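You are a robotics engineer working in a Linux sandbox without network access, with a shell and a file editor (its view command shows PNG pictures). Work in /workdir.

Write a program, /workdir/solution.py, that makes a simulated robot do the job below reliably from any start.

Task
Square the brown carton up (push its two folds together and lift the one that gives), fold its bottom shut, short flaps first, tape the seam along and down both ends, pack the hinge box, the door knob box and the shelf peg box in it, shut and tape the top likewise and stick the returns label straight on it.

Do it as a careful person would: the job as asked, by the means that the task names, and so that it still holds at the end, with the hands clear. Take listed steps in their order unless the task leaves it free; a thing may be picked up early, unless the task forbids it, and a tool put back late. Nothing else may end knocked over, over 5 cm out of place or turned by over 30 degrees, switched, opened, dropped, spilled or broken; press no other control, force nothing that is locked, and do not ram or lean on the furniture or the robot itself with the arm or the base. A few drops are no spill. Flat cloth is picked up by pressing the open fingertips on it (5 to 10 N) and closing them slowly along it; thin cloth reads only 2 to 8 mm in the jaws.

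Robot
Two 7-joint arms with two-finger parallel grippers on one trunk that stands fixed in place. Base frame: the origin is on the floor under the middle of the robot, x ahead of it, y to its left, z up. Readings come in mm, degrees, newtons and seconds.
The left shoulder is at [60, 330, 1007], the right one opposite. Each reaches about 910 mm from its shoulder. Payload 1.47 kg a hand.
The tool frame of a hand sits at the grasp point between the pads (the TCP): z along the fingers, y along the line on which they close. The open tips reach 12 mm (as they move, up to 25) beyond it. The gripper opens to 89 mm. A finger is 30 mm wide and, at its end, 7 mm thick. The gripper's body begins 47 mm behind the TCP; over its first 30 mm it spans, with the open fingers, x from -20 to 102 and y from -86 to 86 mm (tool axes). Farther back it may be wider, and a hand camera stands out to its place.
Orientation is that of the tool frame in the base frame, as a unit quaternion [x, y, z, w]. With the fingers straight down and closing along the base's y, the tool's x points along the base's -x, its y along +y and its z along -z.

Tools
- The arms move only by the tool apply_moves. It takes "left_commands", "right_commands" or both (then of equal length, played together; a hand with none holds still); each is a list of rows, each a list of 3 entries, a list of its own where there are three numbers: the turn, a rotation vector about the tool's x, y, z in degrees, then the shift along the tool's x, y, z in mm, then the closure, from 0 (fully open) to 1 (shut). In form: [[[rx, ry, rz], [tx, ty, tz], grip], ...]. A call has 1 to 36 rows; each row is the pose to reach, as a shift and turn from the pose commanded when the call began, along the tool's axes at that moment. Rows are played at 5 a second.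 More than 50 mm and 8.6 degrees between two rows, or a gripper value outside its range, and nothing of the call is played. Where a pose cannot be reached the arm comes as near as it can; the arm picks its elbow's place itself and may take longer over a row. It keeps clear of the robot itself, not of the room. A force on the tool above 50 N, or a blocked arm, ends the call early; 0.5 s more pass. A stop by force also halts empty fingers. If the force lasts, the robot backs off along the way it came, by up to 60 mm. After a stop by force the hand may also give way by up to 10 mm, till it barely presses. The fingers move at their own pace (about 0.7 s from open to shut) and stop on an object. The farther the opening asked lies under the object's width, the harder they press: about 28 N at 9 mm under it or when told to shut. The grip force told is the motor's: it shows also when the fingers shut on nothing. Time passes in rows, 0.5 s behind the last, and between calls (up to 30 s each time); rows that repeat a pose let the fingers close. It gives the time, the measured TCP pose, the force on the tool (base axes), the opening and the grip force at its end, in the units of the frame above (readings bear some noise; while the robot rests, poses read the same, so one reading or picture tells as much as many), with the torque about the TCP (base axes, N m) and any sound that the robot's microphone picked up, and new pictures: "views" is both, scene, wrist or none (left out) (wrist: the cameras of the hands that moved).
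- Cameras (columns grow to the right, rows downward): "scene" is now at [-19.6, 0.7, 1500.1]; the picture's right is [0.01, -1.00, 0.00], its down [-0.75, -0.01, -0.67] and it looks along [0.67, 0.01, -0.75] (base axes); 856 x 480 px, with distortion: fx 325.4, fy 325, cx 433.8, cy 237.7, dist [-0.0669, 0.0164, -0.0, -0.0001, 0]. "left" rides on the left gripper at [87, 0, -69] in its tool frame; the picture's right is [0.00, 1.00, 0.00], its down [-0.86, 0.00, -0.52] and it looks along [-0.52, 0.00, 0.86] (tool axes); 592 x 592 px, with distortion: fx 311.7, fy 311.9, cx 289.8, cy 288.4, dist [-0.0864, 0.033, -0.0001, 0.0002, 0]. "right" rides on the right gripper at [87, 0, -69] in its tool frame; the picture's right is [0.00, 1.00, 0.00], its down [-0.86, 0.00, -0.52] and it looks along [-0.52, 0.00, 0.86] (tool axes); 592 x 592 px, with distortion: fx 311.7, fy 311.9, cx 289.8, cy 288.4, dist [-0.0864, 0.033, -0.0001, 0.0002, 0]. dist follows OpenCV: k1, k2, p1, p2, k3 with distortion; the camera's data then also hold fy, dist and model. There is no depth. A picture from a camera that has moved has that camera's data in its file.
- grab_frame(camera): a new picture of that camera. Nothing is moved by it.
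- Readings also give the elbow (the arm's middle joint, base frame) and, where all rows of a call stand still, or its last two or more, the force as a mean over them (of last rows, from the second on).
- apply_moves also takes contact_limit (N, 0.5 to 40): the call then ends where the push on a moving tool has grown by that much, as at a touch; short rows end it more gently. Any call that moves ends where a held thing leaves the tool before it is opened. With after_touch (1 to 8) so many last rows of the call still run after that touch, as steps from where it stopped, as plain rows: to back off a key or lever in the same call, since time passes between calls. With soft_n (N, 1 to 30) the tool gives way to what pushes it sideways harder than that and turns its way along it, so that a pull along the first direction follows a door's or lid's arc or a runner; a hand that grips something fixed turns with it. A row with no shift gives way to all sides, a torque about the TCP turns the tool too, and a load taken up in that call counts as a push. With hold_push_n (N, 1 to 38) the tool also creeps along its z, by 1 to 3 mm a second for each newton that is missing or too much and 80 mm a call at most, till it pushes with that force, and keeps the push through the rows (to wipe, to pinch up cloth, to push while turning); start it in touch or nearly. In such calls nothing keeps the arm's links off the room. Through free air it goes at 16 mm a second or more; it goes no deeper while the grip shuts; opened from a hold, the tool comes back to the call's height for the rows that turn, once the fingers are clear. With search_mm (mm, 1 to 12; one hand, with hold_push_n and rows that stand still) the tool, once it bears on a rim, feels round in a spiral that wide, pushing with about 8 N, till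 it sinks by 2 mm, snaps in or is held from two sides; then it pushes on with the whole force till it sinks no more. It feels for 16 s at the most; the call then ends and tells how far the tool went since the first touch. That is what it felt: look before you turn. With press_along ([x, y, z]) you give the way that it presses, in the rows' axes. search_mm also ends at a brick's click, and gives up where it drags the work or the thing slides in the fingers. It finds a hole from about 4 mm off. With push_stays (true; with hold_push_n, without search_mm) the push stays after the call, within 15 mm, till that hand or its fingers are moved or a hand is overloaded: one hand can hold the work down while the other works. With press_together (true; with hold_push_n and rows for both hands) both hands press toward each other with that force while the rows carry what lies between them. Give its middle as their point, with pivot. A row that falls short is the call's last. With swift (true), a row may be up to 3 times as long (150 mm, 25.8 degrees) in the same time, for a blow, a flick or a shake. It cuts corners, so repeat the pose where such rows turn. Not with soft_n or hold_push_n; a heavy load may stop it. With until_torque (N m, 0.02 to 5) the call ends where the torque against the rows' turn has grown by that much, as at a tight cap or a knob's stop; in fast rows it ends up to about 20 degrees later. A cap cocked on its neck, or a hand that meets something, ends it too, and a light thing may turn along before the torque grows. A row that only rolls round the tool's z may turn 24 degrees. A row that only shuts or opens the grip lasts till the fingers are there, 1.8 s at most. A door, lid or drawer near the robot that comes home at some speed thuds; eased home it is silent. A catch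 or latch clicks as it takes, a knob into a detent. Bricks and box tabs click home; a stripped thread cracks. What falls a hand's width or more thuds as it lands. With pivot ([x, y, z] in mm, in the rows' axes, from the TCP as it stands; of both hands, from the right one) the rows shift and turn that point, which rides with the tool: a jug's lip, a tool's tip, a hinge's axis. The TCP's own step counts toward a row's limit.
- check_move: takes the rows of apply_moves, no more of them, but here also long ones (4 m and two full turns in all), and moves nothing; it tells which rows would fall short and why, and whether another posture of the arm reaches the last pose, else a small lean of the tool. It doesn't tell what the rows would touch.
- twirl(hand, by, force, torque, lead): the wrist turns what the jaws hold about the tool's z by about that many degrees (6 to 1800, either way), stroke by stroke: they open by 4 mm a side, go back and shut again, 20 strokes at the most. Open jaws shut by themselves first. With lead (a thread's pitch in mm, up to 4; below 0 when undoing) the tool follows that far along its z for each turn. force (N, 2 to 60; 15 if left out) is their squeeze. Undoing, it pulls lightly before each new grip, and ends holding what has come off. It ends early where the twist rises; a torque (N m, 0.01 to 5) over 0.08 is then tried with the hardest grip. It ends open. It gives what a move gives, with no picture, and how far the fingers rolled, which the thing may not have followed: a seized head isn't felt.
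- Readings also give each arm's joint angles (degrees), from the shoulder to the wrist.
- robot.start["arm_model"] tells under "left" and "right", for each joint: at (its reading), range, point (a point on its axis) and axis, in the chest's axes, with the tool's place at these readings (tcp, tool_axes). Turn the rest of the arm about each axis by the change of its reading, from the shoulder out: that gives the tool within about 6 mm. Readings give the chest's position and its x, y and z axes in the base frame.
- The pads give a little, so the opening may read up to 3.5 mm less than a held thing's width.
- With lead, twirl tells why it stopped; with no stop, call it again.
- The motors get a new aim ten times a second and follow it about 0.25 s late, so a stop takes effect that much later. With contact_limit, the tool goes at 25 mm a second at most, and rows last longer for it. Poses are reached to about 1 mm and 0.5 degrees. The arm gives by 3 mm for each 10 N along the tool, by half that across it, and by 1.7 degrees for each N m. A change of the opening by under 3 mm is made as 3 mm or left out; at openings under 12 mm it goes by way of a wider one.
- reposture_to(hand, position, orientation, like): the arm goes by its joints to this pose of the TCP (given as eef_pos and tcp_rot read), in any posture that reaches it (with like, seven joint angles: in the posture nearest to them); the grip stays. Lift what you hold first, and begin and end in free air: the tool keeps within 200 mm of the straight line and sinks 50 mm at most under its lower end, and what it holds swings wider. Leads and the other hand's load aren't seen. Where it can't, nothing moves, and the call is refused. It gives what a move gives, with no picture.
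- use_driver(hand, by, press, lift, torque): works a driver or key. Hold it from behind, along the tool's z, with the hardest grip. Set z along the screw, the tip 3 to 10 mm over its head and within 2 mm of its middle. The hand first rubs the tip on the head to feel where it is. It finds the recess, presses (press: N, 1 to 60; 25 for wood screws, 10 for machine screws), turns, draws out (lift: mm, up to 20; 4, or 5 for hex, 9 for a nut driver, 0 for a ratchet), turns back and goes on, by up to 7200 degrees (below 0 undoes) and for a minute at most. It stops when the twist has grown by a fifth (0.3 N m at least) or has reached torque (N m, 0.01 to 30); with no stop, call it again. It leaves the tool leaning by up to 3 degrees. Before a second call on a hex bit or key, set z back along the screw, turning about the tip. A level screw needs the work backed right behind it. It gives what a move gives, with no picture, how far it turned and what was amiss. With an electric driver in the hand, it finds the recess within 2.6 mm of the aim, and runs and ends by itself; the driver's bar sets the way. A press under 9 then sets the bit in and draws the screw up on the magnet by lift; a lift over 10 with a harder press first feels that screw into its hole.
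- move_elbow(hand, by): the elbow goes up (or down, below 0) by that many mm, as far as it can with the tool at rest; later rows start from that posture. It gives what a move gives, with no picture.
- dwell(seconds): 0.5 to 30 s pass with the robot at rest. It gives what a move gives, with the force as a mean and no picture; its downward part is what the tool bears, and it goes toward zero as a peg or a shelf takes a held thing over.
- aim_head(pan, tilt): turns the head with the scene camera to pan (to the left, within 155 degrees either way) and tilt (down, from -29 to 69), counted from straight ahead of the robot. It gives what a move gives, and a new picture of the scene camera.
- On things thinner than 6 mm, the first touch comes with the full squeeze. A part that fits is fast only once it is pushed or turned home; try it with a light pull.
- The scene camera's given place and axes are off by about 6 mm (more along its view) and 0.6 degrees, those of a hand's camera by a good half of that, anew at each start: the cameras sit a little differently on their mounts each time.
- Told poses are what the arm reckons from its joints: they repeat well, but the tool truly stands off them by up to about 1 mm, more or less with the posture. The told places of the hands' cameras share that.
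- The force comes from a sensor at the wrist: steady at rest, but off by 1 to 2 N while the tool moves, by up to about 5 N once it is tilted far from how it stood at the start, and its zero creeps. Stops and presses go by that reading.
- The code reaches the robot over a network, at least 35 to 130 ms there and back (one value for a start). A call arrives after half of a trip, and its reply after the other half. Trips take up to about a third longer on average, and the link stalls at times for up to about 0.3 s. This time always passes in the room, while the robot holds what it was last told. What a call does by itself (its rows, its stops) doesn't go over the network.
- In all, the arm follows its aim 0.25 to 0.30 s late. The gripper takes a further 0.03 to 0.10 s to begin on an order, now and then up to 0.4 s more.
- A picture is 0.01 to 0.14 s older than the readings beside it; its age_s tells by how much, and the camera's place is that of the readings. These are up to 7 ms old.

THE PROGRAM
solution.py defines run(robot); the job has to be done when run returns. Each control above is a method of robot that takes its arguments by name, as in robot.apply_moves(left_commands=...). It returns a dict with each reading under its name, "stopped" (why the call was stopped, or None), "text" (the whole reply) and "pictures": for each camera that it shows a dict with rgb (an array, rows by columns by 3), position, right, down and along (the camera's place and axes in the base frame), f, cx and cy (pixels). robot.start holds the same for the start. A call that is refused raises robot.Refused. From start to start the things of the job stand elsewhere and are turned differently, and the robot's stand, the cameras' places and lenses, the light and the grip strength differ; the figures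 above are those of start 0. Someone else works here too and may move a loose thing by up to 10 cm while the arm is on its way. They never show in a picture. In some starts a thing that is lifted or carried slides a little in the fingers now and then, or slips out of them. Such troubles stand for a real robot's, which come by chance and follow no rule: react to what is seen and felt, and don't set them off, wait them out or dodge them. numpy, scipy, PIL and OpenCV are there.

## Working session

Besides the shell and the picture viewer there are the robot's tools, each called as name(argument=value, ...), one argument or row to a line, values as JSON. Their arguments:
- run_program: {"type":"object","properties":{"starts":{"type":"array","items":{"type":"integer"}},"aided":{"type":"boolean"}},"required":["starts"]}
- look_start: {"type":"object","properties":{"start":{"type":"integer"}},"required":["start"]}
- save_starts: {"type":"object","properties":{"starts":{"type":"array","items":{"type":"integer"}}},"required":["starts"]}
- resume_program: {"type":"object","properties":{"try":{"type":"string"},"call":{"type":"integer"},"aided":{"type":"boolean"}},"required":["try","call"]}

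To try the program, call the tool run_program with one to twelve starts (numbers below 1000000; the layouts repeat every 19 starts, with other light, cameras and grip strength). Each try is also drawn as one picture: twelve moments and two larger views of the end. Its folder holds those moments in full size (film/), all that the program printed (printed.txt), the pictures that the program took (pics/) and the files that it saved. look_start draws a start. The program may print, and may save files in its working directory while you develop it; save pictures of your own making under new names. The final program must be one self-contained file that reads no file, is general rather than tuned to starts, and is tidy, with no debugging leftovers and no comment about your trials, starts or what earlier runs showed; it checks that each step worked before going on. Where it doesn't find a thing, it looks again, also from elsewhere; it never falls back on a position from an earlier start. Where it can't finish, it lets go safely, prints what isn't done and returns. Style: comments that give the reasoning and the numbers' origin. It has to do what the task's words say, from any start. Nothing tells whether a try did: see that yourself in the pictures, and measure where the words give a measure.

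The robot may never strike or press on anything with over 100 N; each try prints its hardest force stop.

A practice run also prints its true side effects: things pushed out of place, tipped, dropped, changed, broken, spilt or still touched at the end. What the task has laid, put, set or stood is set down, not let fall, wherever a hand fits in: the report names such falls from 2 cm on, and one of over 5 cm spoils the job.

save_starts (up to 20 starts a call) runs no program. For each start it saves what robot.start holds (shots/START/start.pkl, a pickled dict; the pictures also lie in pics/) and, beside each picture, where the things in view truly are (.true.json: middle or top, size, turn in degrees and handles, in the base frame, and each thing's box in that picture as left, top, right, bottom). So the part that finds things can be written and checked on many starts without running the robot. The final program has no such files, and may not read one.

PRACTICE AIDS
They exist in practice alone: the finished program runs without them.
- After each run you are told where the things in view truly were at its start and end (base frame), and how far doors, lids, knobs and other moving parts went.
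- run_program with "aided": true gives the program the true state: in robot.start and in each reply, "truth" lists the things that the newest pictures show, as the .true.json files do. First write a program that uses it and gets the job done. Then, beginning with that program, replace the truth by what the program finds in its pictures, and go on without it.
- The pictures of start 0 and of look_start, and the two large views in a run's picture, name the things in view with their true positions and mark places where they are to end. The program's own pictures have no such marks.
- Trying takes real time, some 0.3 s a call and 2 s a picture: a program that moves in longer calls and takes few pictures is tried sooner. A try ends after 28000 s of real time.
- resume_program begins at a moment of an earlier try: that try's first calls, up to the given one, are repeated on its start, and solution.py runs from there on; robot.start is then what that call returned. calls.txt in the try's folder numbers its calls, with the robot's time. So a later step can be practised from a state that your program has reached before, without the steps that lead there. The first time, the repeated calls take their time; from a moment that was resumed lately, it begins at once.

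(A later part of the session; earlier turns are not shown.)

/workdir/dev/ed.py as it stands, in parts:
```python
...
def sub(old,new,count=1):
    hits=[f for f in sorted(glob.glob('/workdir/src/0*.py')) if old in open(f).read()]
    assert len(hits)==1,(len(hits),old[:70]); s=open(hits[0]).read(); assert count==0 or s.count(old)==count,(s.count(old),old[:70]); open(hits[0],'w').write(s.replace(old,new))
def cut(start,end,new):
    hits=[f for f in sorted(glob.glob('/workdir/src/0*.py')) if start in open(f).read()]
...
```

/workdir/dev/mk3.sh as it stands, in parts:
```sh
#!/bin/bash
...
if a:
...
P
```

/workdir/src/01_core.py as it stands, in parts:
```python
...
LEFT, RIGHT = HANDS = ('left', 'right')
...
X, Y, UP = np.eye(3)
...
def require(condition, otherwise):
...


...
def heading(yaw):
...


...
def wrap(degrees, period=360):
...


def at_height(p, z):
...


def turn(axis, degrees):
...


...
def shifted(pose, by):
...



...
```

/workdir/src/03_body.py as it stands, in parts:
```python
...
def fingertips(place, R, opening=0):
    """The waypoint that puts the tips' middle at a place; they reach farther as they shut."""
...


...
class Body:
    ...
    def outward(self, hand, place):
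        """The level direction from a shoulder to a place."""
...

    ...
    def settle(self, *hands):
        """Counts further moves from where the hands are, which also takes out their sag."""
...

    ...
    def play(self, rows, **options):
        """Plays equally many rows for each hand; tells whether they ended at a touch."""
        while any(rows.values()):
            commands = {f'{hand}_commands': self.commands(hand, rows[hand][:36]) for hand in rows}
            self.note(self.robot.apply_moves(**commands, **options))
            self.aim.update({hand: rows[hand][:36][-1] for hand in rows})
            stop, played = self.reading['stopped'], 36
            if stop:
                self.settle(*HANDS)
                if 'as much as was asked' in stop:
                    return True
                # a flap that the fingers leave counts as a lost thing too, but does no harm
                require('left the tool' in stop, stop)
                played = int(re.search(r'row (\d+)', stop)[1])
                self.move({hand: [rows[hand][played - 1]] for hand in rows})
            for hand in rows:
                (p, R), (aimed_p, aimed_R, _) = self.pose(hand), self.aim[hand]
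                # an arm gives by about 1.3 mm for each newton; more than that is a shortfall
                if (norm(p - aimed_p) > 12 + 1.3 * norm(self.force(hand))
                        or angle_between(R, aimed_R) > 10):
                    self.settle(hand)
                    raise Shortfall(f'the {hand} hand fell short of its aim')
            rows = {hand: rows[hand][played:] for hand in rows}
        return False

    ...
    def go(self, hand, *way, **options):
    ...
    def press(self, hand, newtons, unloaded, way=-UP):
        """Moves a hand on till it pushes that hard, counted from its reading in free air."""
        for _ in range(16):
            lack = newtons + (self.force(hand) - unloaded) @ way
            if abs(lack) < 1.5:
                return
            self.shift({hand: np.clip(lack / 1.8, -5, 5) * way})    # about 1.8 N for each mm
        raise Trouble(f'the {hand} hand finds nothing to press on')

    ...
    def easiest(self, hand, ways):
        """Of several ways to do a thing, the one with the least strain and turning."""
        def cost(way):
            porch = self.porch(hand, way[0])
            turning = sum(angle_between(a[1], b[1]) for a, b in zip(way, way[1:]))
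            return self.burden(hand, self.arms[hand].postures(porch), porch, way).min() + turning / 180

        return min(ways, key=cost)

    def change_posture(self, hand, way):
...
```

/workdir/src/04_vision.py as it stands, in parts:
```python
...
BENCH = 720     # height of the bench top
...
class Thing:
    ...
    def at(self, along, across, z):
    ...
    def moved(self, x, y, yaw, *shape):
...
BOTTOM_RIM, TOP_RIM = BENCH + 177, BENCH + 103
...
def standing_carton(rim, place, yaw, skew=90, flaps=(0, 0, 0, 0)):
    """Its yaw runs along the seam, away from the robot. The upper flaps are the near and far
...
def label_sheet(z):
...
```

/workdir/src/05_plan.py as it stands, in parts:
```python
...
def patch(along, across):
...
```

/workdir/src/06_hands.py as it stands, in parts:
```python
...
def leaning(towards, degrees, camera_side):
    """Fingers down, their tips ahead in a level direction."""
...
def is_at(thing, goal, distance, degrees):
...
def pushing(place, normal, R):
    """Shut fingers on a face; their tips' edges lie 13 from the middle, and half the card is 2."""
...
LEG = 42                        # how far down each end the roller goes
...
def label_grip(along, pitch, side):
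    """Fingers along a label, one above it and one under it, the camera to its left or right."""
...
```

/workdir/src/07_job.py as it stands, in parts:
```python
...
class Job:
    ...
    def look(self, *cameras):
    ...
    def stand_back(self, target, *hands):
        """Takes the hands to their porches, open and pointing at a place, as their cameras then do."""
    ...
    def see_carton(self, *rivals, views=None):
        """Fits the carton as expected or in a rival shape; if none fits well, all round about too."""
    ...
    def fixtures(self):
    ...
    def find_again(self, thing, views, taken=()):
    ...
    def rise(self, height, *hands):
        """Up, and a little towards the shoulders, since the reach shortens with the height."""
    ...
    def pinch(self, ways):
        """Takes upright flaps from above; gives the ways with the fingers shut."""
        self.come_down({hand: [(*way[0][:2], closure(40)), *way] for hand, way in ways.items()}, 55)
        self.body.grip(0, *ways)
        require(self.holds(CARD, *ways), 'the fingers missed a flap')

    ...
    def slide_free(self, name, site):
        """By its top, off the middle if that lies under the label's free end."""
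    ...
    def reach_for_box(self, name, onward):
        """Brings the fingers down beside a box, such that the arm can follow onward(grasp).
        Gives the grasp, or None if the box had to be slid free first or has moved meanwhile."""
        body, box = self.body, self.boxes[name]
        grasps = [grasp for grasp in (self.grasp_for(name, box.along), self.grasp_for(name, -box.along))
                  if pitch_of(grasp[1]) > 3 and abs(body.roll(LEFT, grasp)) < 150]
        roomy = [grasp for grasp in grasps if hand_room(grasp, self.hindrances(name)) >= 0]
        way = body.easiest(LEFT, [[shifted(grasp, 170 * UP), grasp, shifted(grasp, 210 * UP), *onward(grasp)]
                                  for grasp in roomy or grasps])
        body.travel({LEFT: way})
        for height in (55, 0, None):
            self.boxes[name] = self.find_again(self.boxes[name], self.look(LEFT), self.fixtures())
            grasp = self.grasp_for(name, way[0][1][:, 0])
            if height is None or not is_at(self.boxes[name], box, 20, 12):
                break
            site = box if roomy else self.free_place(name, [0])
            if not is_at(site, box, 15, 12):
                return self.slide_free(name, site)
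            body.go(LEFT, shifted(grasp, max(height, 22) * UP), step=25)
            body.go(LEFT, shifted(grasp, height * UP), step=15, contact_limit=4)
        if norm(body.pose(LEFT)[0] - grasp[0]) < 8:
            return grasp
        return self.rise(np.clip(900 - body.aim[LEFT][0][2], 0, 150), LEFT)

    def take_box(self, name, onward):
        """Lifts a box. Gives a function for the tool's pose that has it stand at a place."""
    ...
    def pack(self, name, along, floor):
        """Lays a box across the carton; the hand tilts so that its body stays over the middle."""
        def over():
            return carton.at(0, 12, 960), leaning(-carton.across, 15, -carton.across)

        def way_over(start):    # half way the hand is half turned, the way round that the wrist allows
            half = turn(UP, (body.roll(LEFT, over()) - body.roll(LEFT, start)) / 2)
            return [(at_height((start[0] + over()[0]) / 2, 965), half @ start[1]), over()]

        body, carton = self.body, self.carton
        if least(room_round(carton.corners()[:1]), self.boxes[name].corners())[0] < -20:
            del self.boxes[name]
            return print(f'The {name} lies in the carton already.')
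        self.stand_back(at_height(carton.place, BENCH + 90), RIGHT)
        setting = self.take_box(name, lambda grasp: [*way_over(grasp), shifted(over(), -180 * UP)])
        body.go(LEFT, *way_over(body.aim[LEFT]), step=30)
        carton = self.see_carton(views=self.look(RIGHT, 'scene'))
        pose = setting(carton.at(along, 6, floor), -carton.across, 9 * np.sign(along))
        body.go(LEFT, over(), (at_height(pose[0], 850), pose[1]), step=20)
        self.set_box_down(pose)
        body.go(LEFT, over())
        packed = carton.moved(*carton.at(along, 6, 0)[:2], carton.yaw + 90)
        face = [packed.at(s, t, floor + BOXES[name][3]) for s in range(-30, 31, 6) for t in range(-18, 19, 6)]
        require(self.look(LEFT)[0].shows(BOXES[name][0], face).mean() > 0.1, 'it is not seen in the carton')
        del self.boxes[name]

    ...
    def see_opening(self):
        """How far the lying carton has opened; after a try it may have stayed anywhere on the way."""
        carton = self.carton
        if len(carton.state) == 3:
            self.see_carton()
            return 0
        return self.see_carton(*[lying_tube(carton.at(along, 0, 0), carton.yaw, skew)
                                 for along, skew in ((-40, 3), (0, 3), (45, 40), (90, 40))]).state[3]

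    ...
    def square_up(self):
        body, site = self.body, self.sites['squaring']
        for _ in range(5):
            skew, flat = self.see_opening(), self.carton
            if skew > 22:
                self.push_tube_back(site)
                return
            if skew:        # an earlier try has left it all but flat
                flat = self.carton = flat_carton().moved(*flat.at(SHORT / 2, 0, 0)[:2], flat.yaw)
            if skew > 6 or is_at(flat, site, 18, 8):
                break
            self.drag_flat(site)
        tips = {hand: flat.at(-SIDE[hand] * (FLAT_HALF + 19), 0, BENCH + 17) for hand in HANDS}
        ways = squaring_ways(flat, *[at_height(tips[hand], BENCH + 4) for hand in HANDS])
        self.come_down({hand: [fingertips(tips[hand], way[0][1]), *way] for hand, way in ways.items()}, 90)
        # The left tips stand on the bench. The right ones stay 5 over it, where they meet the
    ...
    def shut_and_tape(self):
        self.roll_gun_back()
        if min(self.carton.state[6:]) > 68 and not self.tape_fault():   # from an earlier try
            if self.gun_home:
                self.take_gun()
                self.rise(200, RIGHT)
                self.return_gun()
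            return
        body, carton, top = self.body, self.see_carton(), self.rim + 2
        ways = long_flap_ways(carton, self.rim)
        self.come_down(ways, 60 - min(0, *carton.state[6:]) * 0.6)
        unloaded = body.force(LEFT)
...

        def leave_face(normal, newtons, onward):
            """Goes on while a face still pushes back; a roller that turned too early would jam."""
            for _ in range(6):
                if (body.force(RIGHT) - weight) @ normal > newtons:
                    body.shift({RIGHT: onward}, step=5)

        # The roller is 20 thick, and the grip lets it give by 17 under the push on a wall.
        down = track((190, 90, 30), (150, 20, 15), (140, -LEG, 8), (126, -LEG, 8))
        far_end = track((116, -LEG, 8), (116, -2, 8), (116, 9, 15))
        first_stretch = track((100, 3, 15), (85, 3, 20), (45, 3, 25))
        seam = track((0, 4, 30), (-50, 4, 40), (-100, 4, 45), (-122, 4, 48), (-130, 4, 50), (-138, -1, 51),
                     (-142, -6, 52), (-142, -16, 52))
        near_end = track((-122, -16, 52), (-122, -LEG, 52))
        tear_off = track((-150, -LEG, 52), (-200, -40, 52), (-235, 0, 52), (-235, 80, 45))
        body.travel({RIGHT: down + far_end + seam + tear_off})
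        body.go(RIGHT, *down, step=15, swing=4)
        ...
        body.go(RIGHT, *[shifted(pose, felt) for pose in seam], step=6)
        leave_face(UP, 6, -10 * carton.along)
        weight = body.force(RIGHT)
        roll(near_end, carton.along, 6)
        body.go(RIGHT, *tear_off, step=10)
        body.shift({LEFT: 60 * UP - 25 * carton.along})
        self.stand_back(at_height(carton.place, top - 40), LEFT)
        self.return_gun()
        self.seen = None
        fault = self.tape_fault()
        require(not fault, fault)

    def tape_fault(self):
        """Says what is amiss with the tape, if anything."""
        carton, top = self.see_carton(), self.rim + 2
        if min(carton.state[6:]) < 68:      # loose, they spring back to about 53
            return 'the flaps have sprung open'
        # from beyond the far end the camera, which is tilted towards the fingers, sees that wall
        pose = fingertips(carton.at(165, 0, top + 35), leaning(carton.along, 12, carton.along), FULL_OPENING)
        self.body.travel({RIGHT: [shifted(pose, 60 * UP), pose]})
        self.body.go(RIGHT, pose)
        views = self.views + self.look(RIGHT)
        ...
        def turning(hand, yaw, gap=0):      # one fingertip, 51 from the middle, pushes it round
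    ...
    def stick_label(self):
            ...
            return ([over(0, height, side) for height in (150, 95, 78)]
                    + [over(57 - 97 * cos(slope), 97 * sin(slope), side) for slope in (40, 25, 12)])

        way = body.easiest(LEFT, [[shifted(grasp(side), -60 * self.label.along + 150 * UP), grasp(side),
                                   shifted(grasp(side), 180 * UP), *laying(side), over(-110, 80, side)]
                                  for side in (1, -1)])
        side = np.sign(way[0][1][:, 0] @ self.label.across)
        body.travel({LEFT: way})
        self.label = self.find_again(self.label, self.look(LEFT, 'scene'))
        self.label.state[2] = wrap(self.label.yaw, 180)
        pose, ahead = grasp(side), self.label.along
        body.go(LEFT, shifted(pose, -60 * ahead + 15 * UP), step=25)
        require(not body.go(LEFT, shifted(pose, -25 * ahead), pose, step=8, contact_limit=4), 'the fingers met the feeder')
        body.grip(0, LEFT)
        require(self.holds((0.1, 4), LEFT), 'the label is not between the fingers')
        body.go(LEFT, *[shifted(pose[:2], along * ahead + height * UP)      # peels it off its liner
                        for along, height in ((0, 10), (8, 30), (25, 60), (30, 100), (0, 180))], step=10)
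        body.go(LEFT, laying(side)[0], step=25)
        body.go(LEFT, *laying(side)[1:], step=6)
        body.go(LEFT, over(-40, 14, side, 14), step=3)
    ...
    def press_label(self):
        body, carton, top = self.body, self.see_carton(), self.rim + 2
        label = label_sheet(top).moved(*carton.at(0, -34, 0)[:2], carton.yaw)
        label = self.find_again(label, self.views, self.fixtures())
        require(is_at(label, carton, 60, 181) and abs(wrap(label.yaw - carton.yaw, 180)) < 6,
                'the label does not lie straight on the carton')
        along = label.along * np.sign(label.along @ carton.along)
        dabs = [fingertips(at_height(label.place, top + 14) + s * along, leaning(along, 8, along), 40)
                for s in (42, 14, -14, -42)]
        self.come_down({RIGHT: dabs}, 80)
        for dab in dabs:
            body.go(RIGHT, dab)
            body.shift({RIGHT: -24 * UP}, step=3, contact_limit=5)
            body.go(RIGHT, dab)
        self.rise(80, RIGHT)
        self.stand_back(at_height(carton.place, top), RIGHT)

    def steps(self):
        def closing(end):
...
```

View /workdir/v/a.png

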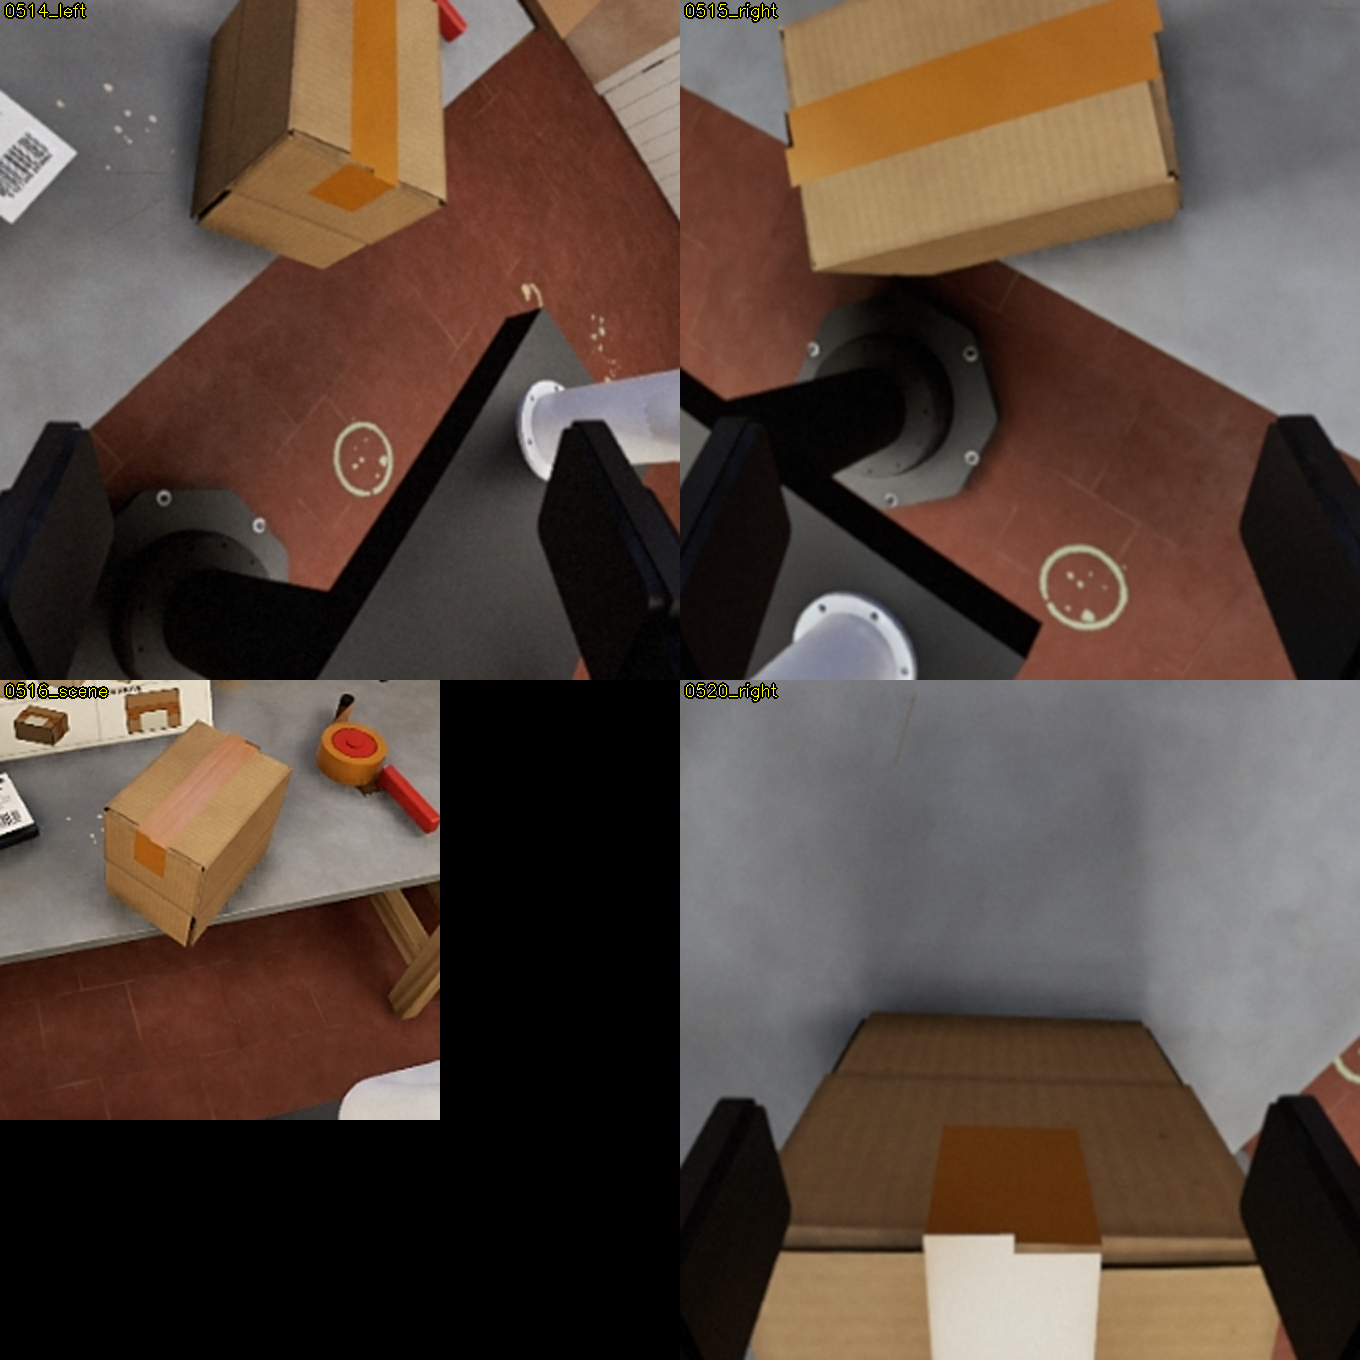

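```bash
cd /workdir; cp -r src /tmp/src_before_tidy; python3 - <<'E'
exec(open('/workdir/dev/ed.py').read())
sub("(140, -LEG, 8), (126, -LEG, 8))","(140, -LEG, 8), (133, -LEG, 8))")
sub("        for _ in range(16):\n            lack","        for _ in range(20):\n            lack")
sub('''                self.settle(hand)
                return require(not self.reading['stopped'], self.reading['stopped'])
''','''                self.settle(hand)
                require(not self.reading['stopped'], self.reading['stopped'])
                return
''')
sub('''        return min(ways, key=cost)
''','''        require(ways, f'the {hand} hand has no way to get there')
        return min(ways, key=cost)
''')
sub('''                return self.slide_free(name, site)
''','''                self.slide_free(name, site)
                return None
''')
sub('''        return self.rise(np.clip(900 - body.aim[LEFT][0][2], 0, 150), LEFT)
''','''        self.rise(np.clip(900 - body.aim[LEFT][0][2], 0, 150), LEFT)
        return None
''')
sub('''            del self.boxes[name]
            return print(f'The {name} lies in the carton already.')
''','''            del self.boxes[name]    # it has slipped from the fingers into the carton
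            return
''')
sub('"""Takes upright flaps from above; gives the ways with the fingers shut."""','"""Takes upright flaps from above, at the starts of the ways."""')
sub("        if skew:        # an earlier try has left it all but flat","        if skew:        # it has been squeezed, and has fallen back all but flat")
sub("and not self.tape_fault():   # from an earlier try\n            if self.gun_home:","and not self.tape_fault():\n            if self.gun_home:       # the gun has slipped on its way back")
sub("after a try it may have stayed anywhere on the way","once squeezed, it may stay anywhere on the way")
# label
sub('''        self.label = self.find_again(self.label, self.look(LEFT, 'scene'))
        self.label.state[2] = wrap(self.label.yaw, 180)
''','''        label = self.find_again(self.label, self.look(LEFT, 'scene'))
        require(is_at(label, self.label, 120, 181), 'the label is no longer on its feeder')
        self.label = label.moved(*label.place[:2], wrap(label.yaw, 180))
''')
cut('''        self.seen = None

    def press_label(self):''','''        along = label.along * np.sign''','''        self.seen = None
        self.see_label()

    def see_label(self):
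        carton = self.see_carton()
        label = label_sheet(self.rim + 2).moved(*carton.at(0, -34, 0)[:2], carton.yaw)
        label = self.find_again(label, self.views, self.fixtures())
        require(is_at(label, carton, 60, 181), 'the label is not on the carton')
        return label

    def press_label(self):
        body, label, carton, top = self.body, self.see_label(), self.carton, self.rim + 2
''')
sub('''        self.rise(80, RIGHT)
        self.stand_back(at_height(carton.place, top), RIGHT)
''','''        self.rise(80, RIGHT)
        self.seen = None
        require(abs(wrap(self.see_label().yaw - self.carton.yaw, 180)) < 6, 'the label lies askew')
''')
E
sed -n '/def stick_label/,/def steps/p' src/07_job.py; cat dev/ed.py; cat src/0*.py | awk 'length>110{print NR": "length": "$0}'
cat src/0*.py > /tmp/s.py; python3 - <<'E'
import ast,re,collections
s=open('/tmp/s.py').read(); t=ast.parse(s)
names=set()
for n in ast.walk(t):
    if isinstance(n,(ast.FunctionDef,ast.ClassDef)): names.add(n.name)
    if isinstance(n,ast.Name) and isinstance(n.ctx,ast.Store): names.add(n.id)
    if isinstance(n,ast.Attribute) and isinstance(n.ctx,ast.Store): names.add(n.attr)
loads=collections.Counter([n.id for n in ast.walk(t) if isinstance(n,ast.Name) and isinstance(n.ctx,ast.Load)]+[n.attr for n in ast.walk(t) if isinstance(n,ast.Attribute) and isinstance(n.ctx,ast.Load)])
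print('never read:',[n for n in names if not loads[n]])
for f in ast.walk(t):
    if isinstance(f,ast.FunctionDef):
        st={n.id for n in ast.walk(f) if isinstance(n,ast.Name) and isinstance(n.ctx,ast.Store)}|{a.arg for a in f.args.args}
        ld={n.id for n in ast.walk(f) if isinstance(n,ast.Name) and isinstance(n.ctx,ast.Load)}
        if st-ld-{'_','self'}: print(f.name,st-ld-{'_','self'})
E
```

```text
    def stick_label(self):
        """Takes it by its free end, sets its far end down and lays it back along the seam."""
        body, carton, top = self.body, self.see_carton(), self.rim + 2

        def over(along, height, side, opening=0):
            return fingertips(carton.at(along, -34, top + height), label_grip(carton.along, 45, side), opening)

        def grasp(side):
            return fingertips(self.label.at(-43, 0, FEEDER_TOP), label_grip(self.label.along, 25, side), 30)

        def laying(side):       # 97 from the fingertips to the far end, which stays where it first touches
            return ([over(0, height, side) for height in (150, 95, 78)]
                    + [over(57 - 97 * cos(slope), 97 * sin(slope), side) for slope in (40, 25, 12)])

        way = body.easiest(LEFT, [[shifted(grasp(side), -60 * self.label.along + 150 * UP), grasp(side),
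                                   shifted(grasp(side), 180 * UP), *laying(side), over(-110, 80, side)]
                                  for side in (1, -1)])
        side = np.sign(way[0][1][:, 0] @ self.label.across)
        body.travel({LEFT: way})
        label = self.find_again(self.label, self.look(LEFT, 'scene'))
        require(is_at(label, self.label, 120, 181), 'the label is no longer on its feeder')
        self.label = label.moved(*label.place[:2], wrap(label.yaw, 180))
        pose, ahead = grasp(side), self.label.along
        body.go(LEFT, shifted(pose, -60 * ahead + 15 * UP), step=25)
        require(not body.go(LEFT, shifted(pose, -25 * ahead), pose, step=8, contact_limit=4), 'the fingers met the feeder')
        body.grip(0, LEFT)
        require(self.holds((0.1, 4), LEFT), 'the label is not between the fingers')
        body.go(LEFT, *[shifted(pose[:2], along * ahead + height * UP)      # peels it off its liner
                        for along, height in ((0, 10), (8, 30), (25, 60), (30, 100), (0, 180))], step=10)
        body.go(LEFT, laying(side)[0], step=25)
        body.go(LEFT, *laying(side)[1:], step=6)
        body.go(LEFT, over(-40, 14, side, 14), step=3)
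        body.grip(14, LEFT)
        body.go(LEFT, over(-70, 15, side, 14), step=3)
        body.go(LEFT, over(-110, 80, side, 14), step=10)
        self.seen = None
        self.see_label()

    def see_label(self):
        carton = self.see_carton()
        label = label_sheet(self.rim + 2).moved(*carton.at(0, -34, 0)[:2], carton.yaw)
        label = self.find_again(label, self.views, self.fixtures())
        require(is_at(label, carton, 60, 181), 'the label is not on the carton')
        return label

    def press_label(self):
        body, label, carton, top = self.body, self.see_label(), self.carton, self.rim + 2
        along = label.along * np.sign(label.along @ carton.along)
        dabs = [fingertips(at_height(label.place, top + 14) + s * along, leaning(along, 8, along), 40)
                for s in (42, 14, -14, -42)]
        self.come_down({RIGHT: dabs}, 80)
        for dab in dabs:
            body.go(RIGHT, dab)
            body.shift({RIGHT: -24 * UP}, step=3, contact_limit=5)
            body.go(RIGHT, dab)
        self.rise(80, RIGHT)
        self.seen = None
        require(abs(wrap(self.see_label().yaw - self.carton.yaw, 180)) < 6, 'the label lies askew')

    def steps(self):
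import glob
def sub(old,new,count=1):
    hits=[f for f in sorted(glob.glob('/workdir/src/0*.py')) if old in open(f).read()]
    assert len(hits)==1,(len(hits),old[:70]); s=open(hits[0]).read(); assert count==0 or s.count(old)==count,(s.count(old),old[:70]); open(hits[0],'w').write(s.replace(old,new))
def cut(start,end,new):
    hits=[f for f in sorted(glob.glob('/workdir/src/0*.py')) if start in open(f).read()]
    assert len(hits)==1,(len(hits),start[:70]); s=open(hits[0]).read(); assert s.count(start)==1,start; a=s.index(start); b=s.index(end,a+1) if end else len(s); open(hits[0],'w').write(s[:a]+new+s[b:])
811: 114:                 patch((-200, 200), (-40, 40)), [(LEFT, -200, 0, 725), (RIGHT, 200, 0, 715), (LEFT, 0, -121, 820)])
1114: 115:             points = [guess.at(-s, t, BENCH + 10) for s in range(29, 46, 2) for t in (-110, -90, -70, 70, 90, 110)]
1203: 114:         sides = [turn(UP, roll) @ self.body.outward(LEFT, box.place) for roll in (0, -40, 40, -80, 80, -120, 120)]
1265: 112:         require(body.go(LEFT, shifted(pose, -12 * UP), step=3, contact_limit=1.5), 'it came to rest on nothing')
1389: 113:         standing = standing_carton(BOTTOM_RIM, site.at(0, 77, 0) - 77 * heading(site.yaw + skew), site.yaw, skew)
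1658: 117:         ways = {hand: [turning(hand, carton.yaw, 25), *[turning(hand, yaw) for yaw in np.linspace(carton.yaw, 0, 8)],
1685: 116:             stop = pushing(hinge - 152 * out + (-12 if folds[other] < -35 else 18) * UP, out, leaning(out, 6, -out))
1702: 111:             return fingertips(carton.at(along, -34, top + height), label_grip(carton.along, 45, side), opening)
1721: 123:         require(not body.go(LEFT, shifted(pose, -25 * ahead), pose, step=8, contact_limit=4), 'the fingers met the feeder')
never read: ['run', '_']
```

```bash
cd /workdir; python3 - <<'E'
exec(open('/workdir/dev/ed.py').read())
sub("                patch((-200, 200), (-40, 40)), [(LEFT, -200, 0, 725), (RIGHT, 200, 0, 715), (LEFT, 0, -121, 820)])",
    "                patch((-200, 200), (-40, 40)),\n                [(LEFT, -200, 0, 725), (RIGHT, 200, 0, 715), (LEFT, 0, -121, 820)])")
sub("            points = [guess.at(-s, t, BENCH + 10) for s in range(29, 46, 2) for t in (-110, -90, -70, 70, 90, 110)]",
    "            points = [guess.at(-s, t, BENCH + 10)\n                      for s in range(29, 46, 2) for t in (-110, -90, -70, 70, 90, 110)]")
sub("        sides = [turn(UP, roll) @ self.body.outward(LEFT, box.place) for roll in (0, -40, 40, -80, 80, -120, 120)]",
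    "        sides = [turn(UP, roll) @ self.body.outward(LEFT, box.place)\n                 for roll in (0, -40, 40, -80, 80, -120, 120)]")
sub("        require(body.go(LEFT, shifted(pose, -12 * UP), step=3, contact_limit=1.5), 'it came to rest on nothing')",
    "        touched = body.go(LEFT, shifted(pose, -12 * UP), step=3, contact_limit=1.5)\n        require(touched, 'it came to rest on nothing')")
sub("        standing = standing_carton(BOTTOM_RIM, site.at(0, 77, 0) - 77 * heading(site.yaw + skew), site.yaw, skew)",
    "        middle = site.at(0, 77, 0) - 77 * heading(site.yaw + skew)\n        standing = standing_carton(BOTTOM_RIM, middle, site.yaw, skew)")
sub("        ways = {hand: [turning(hand, carton.yaw, 25), *[turning(hand, yaw) for yaw in np.linspace(carton.yaw, 0, 8)],",
    "        ways = {hand: [turning(hand, carton.yaw, 25),\n                       *[turning(hand, yaw) for yaw in np.linspace(carton.yaw, 0, 8)],")
sub("            stop = pushing(hinge - 152 * out + (-12 if folds[other] < -35 else 18) * UP, out, leaning(out, 6, -out))",
    "            height = -12 if folds[other] < -35 else 18      # on the wall, or low on its upright flap\n            stop = pushing(hinge - 152 * out + height * UP, out, leaning(out, 6, -out))")
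sub("            return fingertips(carton.at(along, -34, top + height), label_grip(carton.along, 45, side), opening)",
    "            R = label_grip(carton.along, 45, side)\n            return fingertips(carton.at(along, -34, top + height), R, opening)")
sub("        require(not body.go(LEFT, shifted(pose, -25 * ahead), pose, step=8, contact_limit=4), 'the fingers met the feeder')",
    "        touched = body.go(LEFT, shifted(pose, -25 * ahead), pose, step=8, contact_limit=4)\n        require(not touched, 'the fingers met the feeder')")
import re,glob
for i,f in enumerate(sorted(glob.glob('src/0*.py'))):
    s=open(f).read(); s=re.sub(r'\n{4,}','\n\n\n',s).strip('\n')+'\n'
    open(f,'w').write(('\n\n' if i else '')+s)
E
cat src/0*.py | grep -n -B3 -A2 "^# -------" | head -80; python3 -m pycodestyle --version 2>&1 | head -1; dev/M 4 | grep -v drag; dev/mk3.sh ALLOW=6
```

```text
28-        raise Trouble(otherwise)
29-
30-
31:# ---------------------------------------------------------------- geometry
32-
33-def vec(*values):
--
106-    return (centre + R @ (pose[0] - centre), R @ pose[1], *pose[2:])
107-
108-
109:# ---------------------------------------------------------------- the arms
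110-
111-class Arm:
--
191-        return q[miss < 1]
192-
193-
194:# ---------------------------------------------------------------- moving
195-
196-FULL_OPENING = 88.8
--
397-        self.hop(hand, (start + goal) / 2, goal)
398-
399-
400:# ---------------------------------------------------------------- seeing
401-
402-BENCH = 720     # height of the bench top
--
661-    return plan_points(BENCH)[patches == 1 + stats[1:, cv2.CC_STAT_AREA].argmax()]
662-
663-
664:# ---------------------------------------------------------------- the things
665-# Their sizes are measured on the things themselves.
666-
--
750-    return Thing(parts, ['red', 'card'], (*handle.place[:2], handle.yaw + twist, roll), (15, 15, 8, 2))
751-
752-
753:# ---------------------------------------------------------------- where to work
754-
755-def patch(along, across):
--
848-                patch((-60, 60), (-40, 40)), [(LEFT, 0, 0, 690)])
849-
850-
851:# ---------------------------------------------------------------- how the hands meet the work
852-
853-def leaning(towards, degrees, camera_side):
--
978-    return frame(along * cos(pitch) - UP * sin(pitch), side * np.cross(UP, along))
979-
980-
981:# ---------------------------------------------------------------- the job
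982-
983-SHUT = 95, 95, 90, 90       # the four flaps' folds
python3.13: No module named pycodestyle
1 squaring the carton up l 4.4 low@square_up+36 p=[653 -171 735] q=[9 92 64 43 -22 48 -167] plan 3.8 hops 4
3 shutting and taping the top l 6.8 in@shut_and_tape+12 p=[581 -115 858] q=[-101 -54 123 83 54 55 169] plan 9.0 hops 2
8 shutting and taping the top l 5.5 in@shut_and_tape+12 p=[519 -206 846] q=[-97 -58 126 76 57 58 158] plan 7.2 hops 2
16 shutting and taping the top l 6.4 in@shut_and_tape+12 p=[549 -135 858] q=[-94 -55 118 86 59 57 165] plan 8.7 hops 2
```

run_program(
  starts=[10,13,14,15,16,17,18,44,38,40,42,43],
  aided=true,
)

```text
start 10: the program ran to its end; ended at 1435 s after 829 calls; force stops 0; side effects: none; picture: runs/074_start10/film.png
truly, at the start (base frame, mm): brown carton middle [645.0, -277.0, 722.0], turned -66.0 degrees; hinge box middle [531.0, -59.0, 738.0], turned 81.0 degrees; brown carton inside top [604.0, -295.0, 798.0], turned -66.0 degrees; door knob box middle [700.0, -18.0, 739.0], turned 169.0 degrees; shelf peg box middle [538.0, 71.0, 735.0], turned 124.0 degrees; returns label middle [787.0, -72.0, 795.0], turned -91.0 degrees; brown carton left bottom flap middle [553.0, -280.0, 728.0], turned to 0.0 degrees (shut 90.0, open 0.0); brown carton front bottom flap middle [564.0, -314.0, 722.0], turned to 0.0 degrees (shut 90.0, open 0.0); brown carton left wall middle [631.0, -245.0, 728.0], turned to 2.0 degrees (shut 90.0, open 0.0); brown carton back bottom flap middle [625.0, -450.0, 731.0], turned to 0.0 degrees (shut 90.0, open 0.0); brown carton back wall middle [706.0, -414.0, 731.0], turned to 178.0 degrees (shut 90.0, open 0.0); brown carton left top flap middle [708.0, -210.0, 728.0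], turned to 0.0 degrees (shut 90.0, open 0.0)
truly, at the end (base frame, mm): brown carton middle [472.0, -294.0, 772.0], turned 121.0 degrees; returns label middle [503.0, -266.0, 825.0], turned -148.0 degrees; brown carton front top flap middle [505.0, -274.0, 823.0], turned to 90.3 degrees (shut 90.0, open 0.0); brown carton left top flap middle [573.0, -315.0, 819.0], turned to 90.2 degrees (shut 90.0, open 0.0); brown carton back top flap middle [568.0, -228.0, 823.0], turned to 90.3 degrees (shut 90.0, open 0.0); brown carton right top flap middle [499.0, -187.0, 819.0], turned to 90.1 degrees (shut 90.0, open 0.0); brown carton left wall middle [595.0, -347.0, 772.0], turned to 87.5 degrees (shut 90.0, open 0.0); brown carton back wall middle [600.0, -208.0, 772.0], turned to 92.5 degrees (shut 90.0, open 0.0); brown carton right wall middle [478.0, -156.0, 772.0], turned to 87.5 degrees (shut 90.0, open 0.0)
truly, parts that move: brown carton left bottom flap turns from 90 (shut) to 0 (open) degrees: 0 at the start, -0.6 to 165.1 on the way, 89.7 at the end; brown carton front bottom flap turns from 90 (shut) to 0 (open) degrees: 0 at the start, 0 to 90.3 on the way, 90.1 at the end; brown carton left wall turns from 90 (shut) to 0 (open) degrees: 2 at the start, 2 to 135 on the way, 87.5 at the end; brown carton back bottom flap turns from 90 (shut) to 0 (open) degrees: 0 at the start, -7.2 to 90.3 on the way, 90.1 at the end; brown carton back wall turns from 90 (shut) to 0 (open) degrees: 178 at the start, 45 to 178 on the way, 92.5 at the end; brown carton left top flap turns from 90 (shut) to 0 (open) degrees: 0 at the start, -1.4 to 167.8 on the way, 90.2 at the end; brown carton back top flap turns from 90 (shut) to 0 (open) degrees: 0 at the start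, -48.7 to 90.3 on the way, 90.3 at the end; brown carton front top flap turns from 90 (shut) to 0 (open) degrees: 0 at the start, -44.4 to 90.3 on the way, 90.3 at the end

start 13: the program ran to its end; ended at 1051 s after 589 calls; force stops 0; side effects: none; picture: runs/074_start13/film.png
truly, at the start (base frame, mm): brown carton middle [534.0, -228.0, 722.0], turned -65.0 degrees; hinge box middle [549.0, -6.0, 738.0], turned -105.0 degrees; brown carton inside top [494.0, -247.0, 798.0], turned -65.0 degrees; door knob box middle [715.0, 141.0, 739.0], turned 173.0 degrees; shelf peg box middle [451.0, 109.0, 735.0], turned 72.0 degrees; returns label middle [723.0, 14.0, 795.0], turned -90.0 degrees; brown carton left bottom flap middle [442.0, -232.0, 728.0], turned to 0.0 degrees (shut 90.0, open 0.0); brown carton front bottom flap middle [453.0, -266.0, 722.0], turned to 0.0 degrees (shut 90.0, open 0.0); brown carton left wall middle [519.0, -196.0, 728.0], turned to 2.0 degrees (shut 90.0, open 0.0); brown carton back bottom flap middle [517.0, -401.0, 731.0], turned to 0.0 degrees (shut 90.0, open 0.0); brown carton back wall middle [597.0, -364.0, 731.0], turned to 178.0 degrees (shut 90.0, open 0.0); brown carton left top flap middle [596.0, -160.0, 728.0], turned to 0.0 degrees (shut 90.0, open 0.0); brown carton front top flap middle [614.0, -190.0, 722.0], turned to 0.0 degrees (shut 90.0, open 0.0); brown carton back top flap middle [678.0, -326.0, 731.0], turned to 0.0 degrees (shut 90.0, open 0.0); label feeder middle [749.0, 14.0, 757.0], turned -90.0 degrees; red tape gun middle [612.0, -606.0, 749.0], turned 10.0 degrees
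truly, at the end (base frame, mm): brown carton middle [567.0, -273.0, 772.0], turned 138.0 degrees; returns label middle [594.0, -242.0, 825.0], turned -132.0 degrees; brown carton front top flap middle [592.0, -244.0, 823.0], turned to 90.3 degrees (shut 90.0, open 0.0); brown carton left top flap middle [670.0, -264.0, 819.0], turned to 90.0 degrees (shut 90.0, open 0.0); brown carton right top flap middle [562.0, -164.0, 819.0], turned to 90.1 degrees (shut 90.0, open 0.0); brown carton back top flap middle [640.0, -184.0, 823.0], turned to 90.3 degrees (shut 90.0, open 0.0)
truly, parts that move: brown carton left bottom flap turns from 90 (shut) to 0 (open) degrees: 0 at the start, -0.4 to 165.4 on the way, 89.7 at the end; brown carton front bottom flap turns from 90 (shut) to 0 (open) degrees: 0 at the start, -0.3 to 90.4 on the way, 90.1 at the end; brown carton left wall turns from 90 (shut) to 0 (open) degrees: 2 at the start, 2 to 135 on the way, 88.1 at the end; brown carton back bottom flap turns from 90 (shut) to 0 (open) degrees: 0 at the start, -7 to 90.4 on the way, 90.1 at the end; brown carton back wall turns from 90 (shut) to 0 (open) degrees: 178 at the start, 45 to 178 on the way, 91.9 at the end; brown carton left top flap turns from 90 (shut) to 0 (open) degrees: 0 at the start, -1.3 to 167.3 on the way, 90 at the end; brown carton front top flap turns from 90 (shut) to 0 (open) degrees: 0 at the start, -44.6 to 90.3 on the way, 90.3 at the end; brown carton back top flap turns from 90 (shut) to 0 (open) degrees: 0 at the start, -80.6 to 90.3 on the way, 90.3 at the end

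start 14: the program ran to its end; ended at 1808 s after 1031 calls; force stops 1, the hardest at 69 N; side effects: returns back top is still touched; returns gun is still touched; picture: runs/074_start14/film.png
truly, at the start (base frame, mm): brown carton middle [563.0, -191.0, 722.0], turned -92.0 degrees; hinge box middle [509.0, 104.0, 738.0], turned -111.0 degrees; brown carton inside top [519.0, -189.0, 798.0], turned -92.0 degrees; door knob box middle [624.0, 134.0, 739.0], turned 128.0 degrees; shelf peg box middle [622.0, 238.0, 735.0], turned -105.0 degrees; returns label middle [786.0, 0.0, 795.0], turned -58.0 degrees; brown carton back bottom flap middle [468.0, -337.0, 731.0], turned to 0.0 degrees (shut 90.0, open 0.0); brown carton back wall middle [557.0, -341.0, 731.0], turned to 178.0 degrees (shut 90.0, open 0.0); brown carton front bottom flap middle [474.0, -187.0, 722.0], turned to 0.0 degrees (shut 90.0, open 0.0); brown carton left bottom flap middle [480.0, -152.0, 728.0], turned to 0.0 degrees (shut 90.0, open 0.0); brown carton back top flap middle [646.0, -345.0, 731.0], turned to 0.0 degrees (shut 90.0, open 0.0); brown carton left wall middle [565.0, -156.0, 728.0], turned to 2.0 degrees (shut 90.0, open 0.0); brown carton front top flap middle [652.0, -195.0, 722.0], turned to 0.0 degrees (shut 90.0, open 0.0); brown carton left top flap middle [649.0, -160.0, 728.0], turned to 0.0 degrees (shut 90.0, open 0.0); label feeder middle [808.0, 14.0, 757.0], turned -58.0 degrees; red tape gun middle [662.0, -556.0, 749.0], turned 10.0 degrees
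truly, at the end (base frame, mm): brown carton middle [501.0, -330.0, 772.0], turned 142.0 degrees; returns label middle [786.0, 0.0, 795.0], turned -58.0 degrees; brown carton back top flap middle [568.0, -236.0, 823.0], turned to 90.3 degrees (shut 90.0, open 0.0); brown carton back wall middle [591.0, -206.0, 772.0], turned to 91.8 degrees (shut 90.0, open 0.0); brown carton right top flap middle [488.0, -222.0, 819.0], turned to 90.5 degrees (shut 90.0, open 0.0); red tape gun middle [381.0, -143.0, 940.0], turned -37.0 degrees; brown carton front top flap middle [524.0, -300.0, 823.0], turned to 90.0 degrees (shut 90.0, open 0.0); brown carton right wall middle [457.0, -200.0, 772.0], turned to 88.2 degrees (shut 90.0, open 0.0); label feeder middle [808.0, 14.0, 757.0], turned -58.0 degrees
truly, parts that move: brown carton back bottom flap turns from 90 (shut) to 0 (open) degrees: 0 at the start, -7.1 to 90.3 on the way, 90 at the end; brown carton back wall turns from 90 (shut) to 0 (open) degrees: 178 at the start, 45 to 178 on the way, 91.8 at the end; brown carton front bottom flap turns from 90 (shut) to 0 (open) degrees: 0 at the start, 0 to 90.3 on the way, 90.1 at the end; brown carton left bottom flap turns from 90 (shut) to 0 (open) degrees: 0 at the start, -0.3 to 165.8 on the way, 89.7 at the end; brown carton back top flap turns from 90 (shut) to 0 (open) degrees: 0 at the start, -52.8 to 90.4 on the way, 90.3 at the end; brown carton left wall turns from 90 (shut) to 0 (open) degrees: 2 at the start, 2 to 135 on the way, 88.1 at the end; brown carton front top flap turns from 90 (shut) to 0 (open) degrees: 0 at the start, -45.3 to 90.4 on the way, 90 at the end; brown carton left top flap turns from 90 (shut) to 0 (open) degrees: 0 at the start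, -1.3 to 168.2 on the way, 90.5 at the end

start 15: the program ran to its end; ended at 1105 s after 684 calls; force stops 0; side effects: none; picture: runs/074_start15/film.png
truly, at the start (base frame, mm): brown carton middle [625.0, -217.0, 722.0], turned -87.0 degrees; hinge box middle [535.0, 29.0, 738.0], turned -89.0 degrees; brown carton inside top [581.0, -219.0, 798.0], turned -87.0 degrees; door knob box middle [569.0, 175.0, 739.0], turned -37.0 degrees; shelf peg box middle [736.0, 162.0, 735.0], turned -1.0 degrees; returns label middle [660.0, 10.0, 795.0], turned -76.0 degrees; brown carton left bottom flap middle [539.0, -186.0, 728.0], turned to 0.0 degrees (shut 90.0, open 0.0); brown carton front bottom flap middle [536.0, -221.0, 722.0], turned to 0.0 degrees (shut 90.0, open 0.0); brown carton back bottom flap middle [544.0, -371.0, 731.0], turned to 0.0 degrees (shut 90.0, open 0.0); brown carton left wall middle [623.0, -182.0, 728.0], turned to 2.0 degrees (shut 90.0, open 0.0); brown carton back wall middle [632.0, -367.0, 731.0], turned to 178.0 degrees (shut 90.0, open 0.0); brown carton left top flap middle [708.0, -178.0, 728.0], turned to 0.0 degrees (shut 90.0, open 0.0); brown carton front top flap middle [714.0, -213.0, 722.0], turned to 0.0 degrees (shut 90.0, open 0.0); label feeder middle [686.0, 16.0, 757.0], turned -76.0 degrees; brown carton back top flap middle [721.0, -362.0, 731.0], turned to 0.0 degrees (shut 90.0, open 0.0)
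truly, at the end (base frame, mm): brown carton middle [481.0, -309.0, 846.0], turned -53.0 degrees; hinge box middle [631.0, 258.0, 738.0], turned -89.0 degrees; brown carton inside top [542.0, -263.0, 891.0], turned -53.0 degrees; door knob box middle [569.0, 175.0, 739.0], turned -37.0 degrees; shelf peg box middle [736.0, 162.0, 735.0], turned -1.0 degrees; returns label middle [660.0, 10.0, 795.0], turned -76.0 degrees; red tape gun middle [474.0, -804.0, 749.0], turned 135.0 degrees; brown carton left bottom flap middle [499.0, -208.0, 893.0], turned to 90.1 degrees (shut 90.0, open 0.0); brown carton left wall middle [477.0, -176.0, 846.0], turned to 87.4 degrees (shut 90.0, open 0.0)
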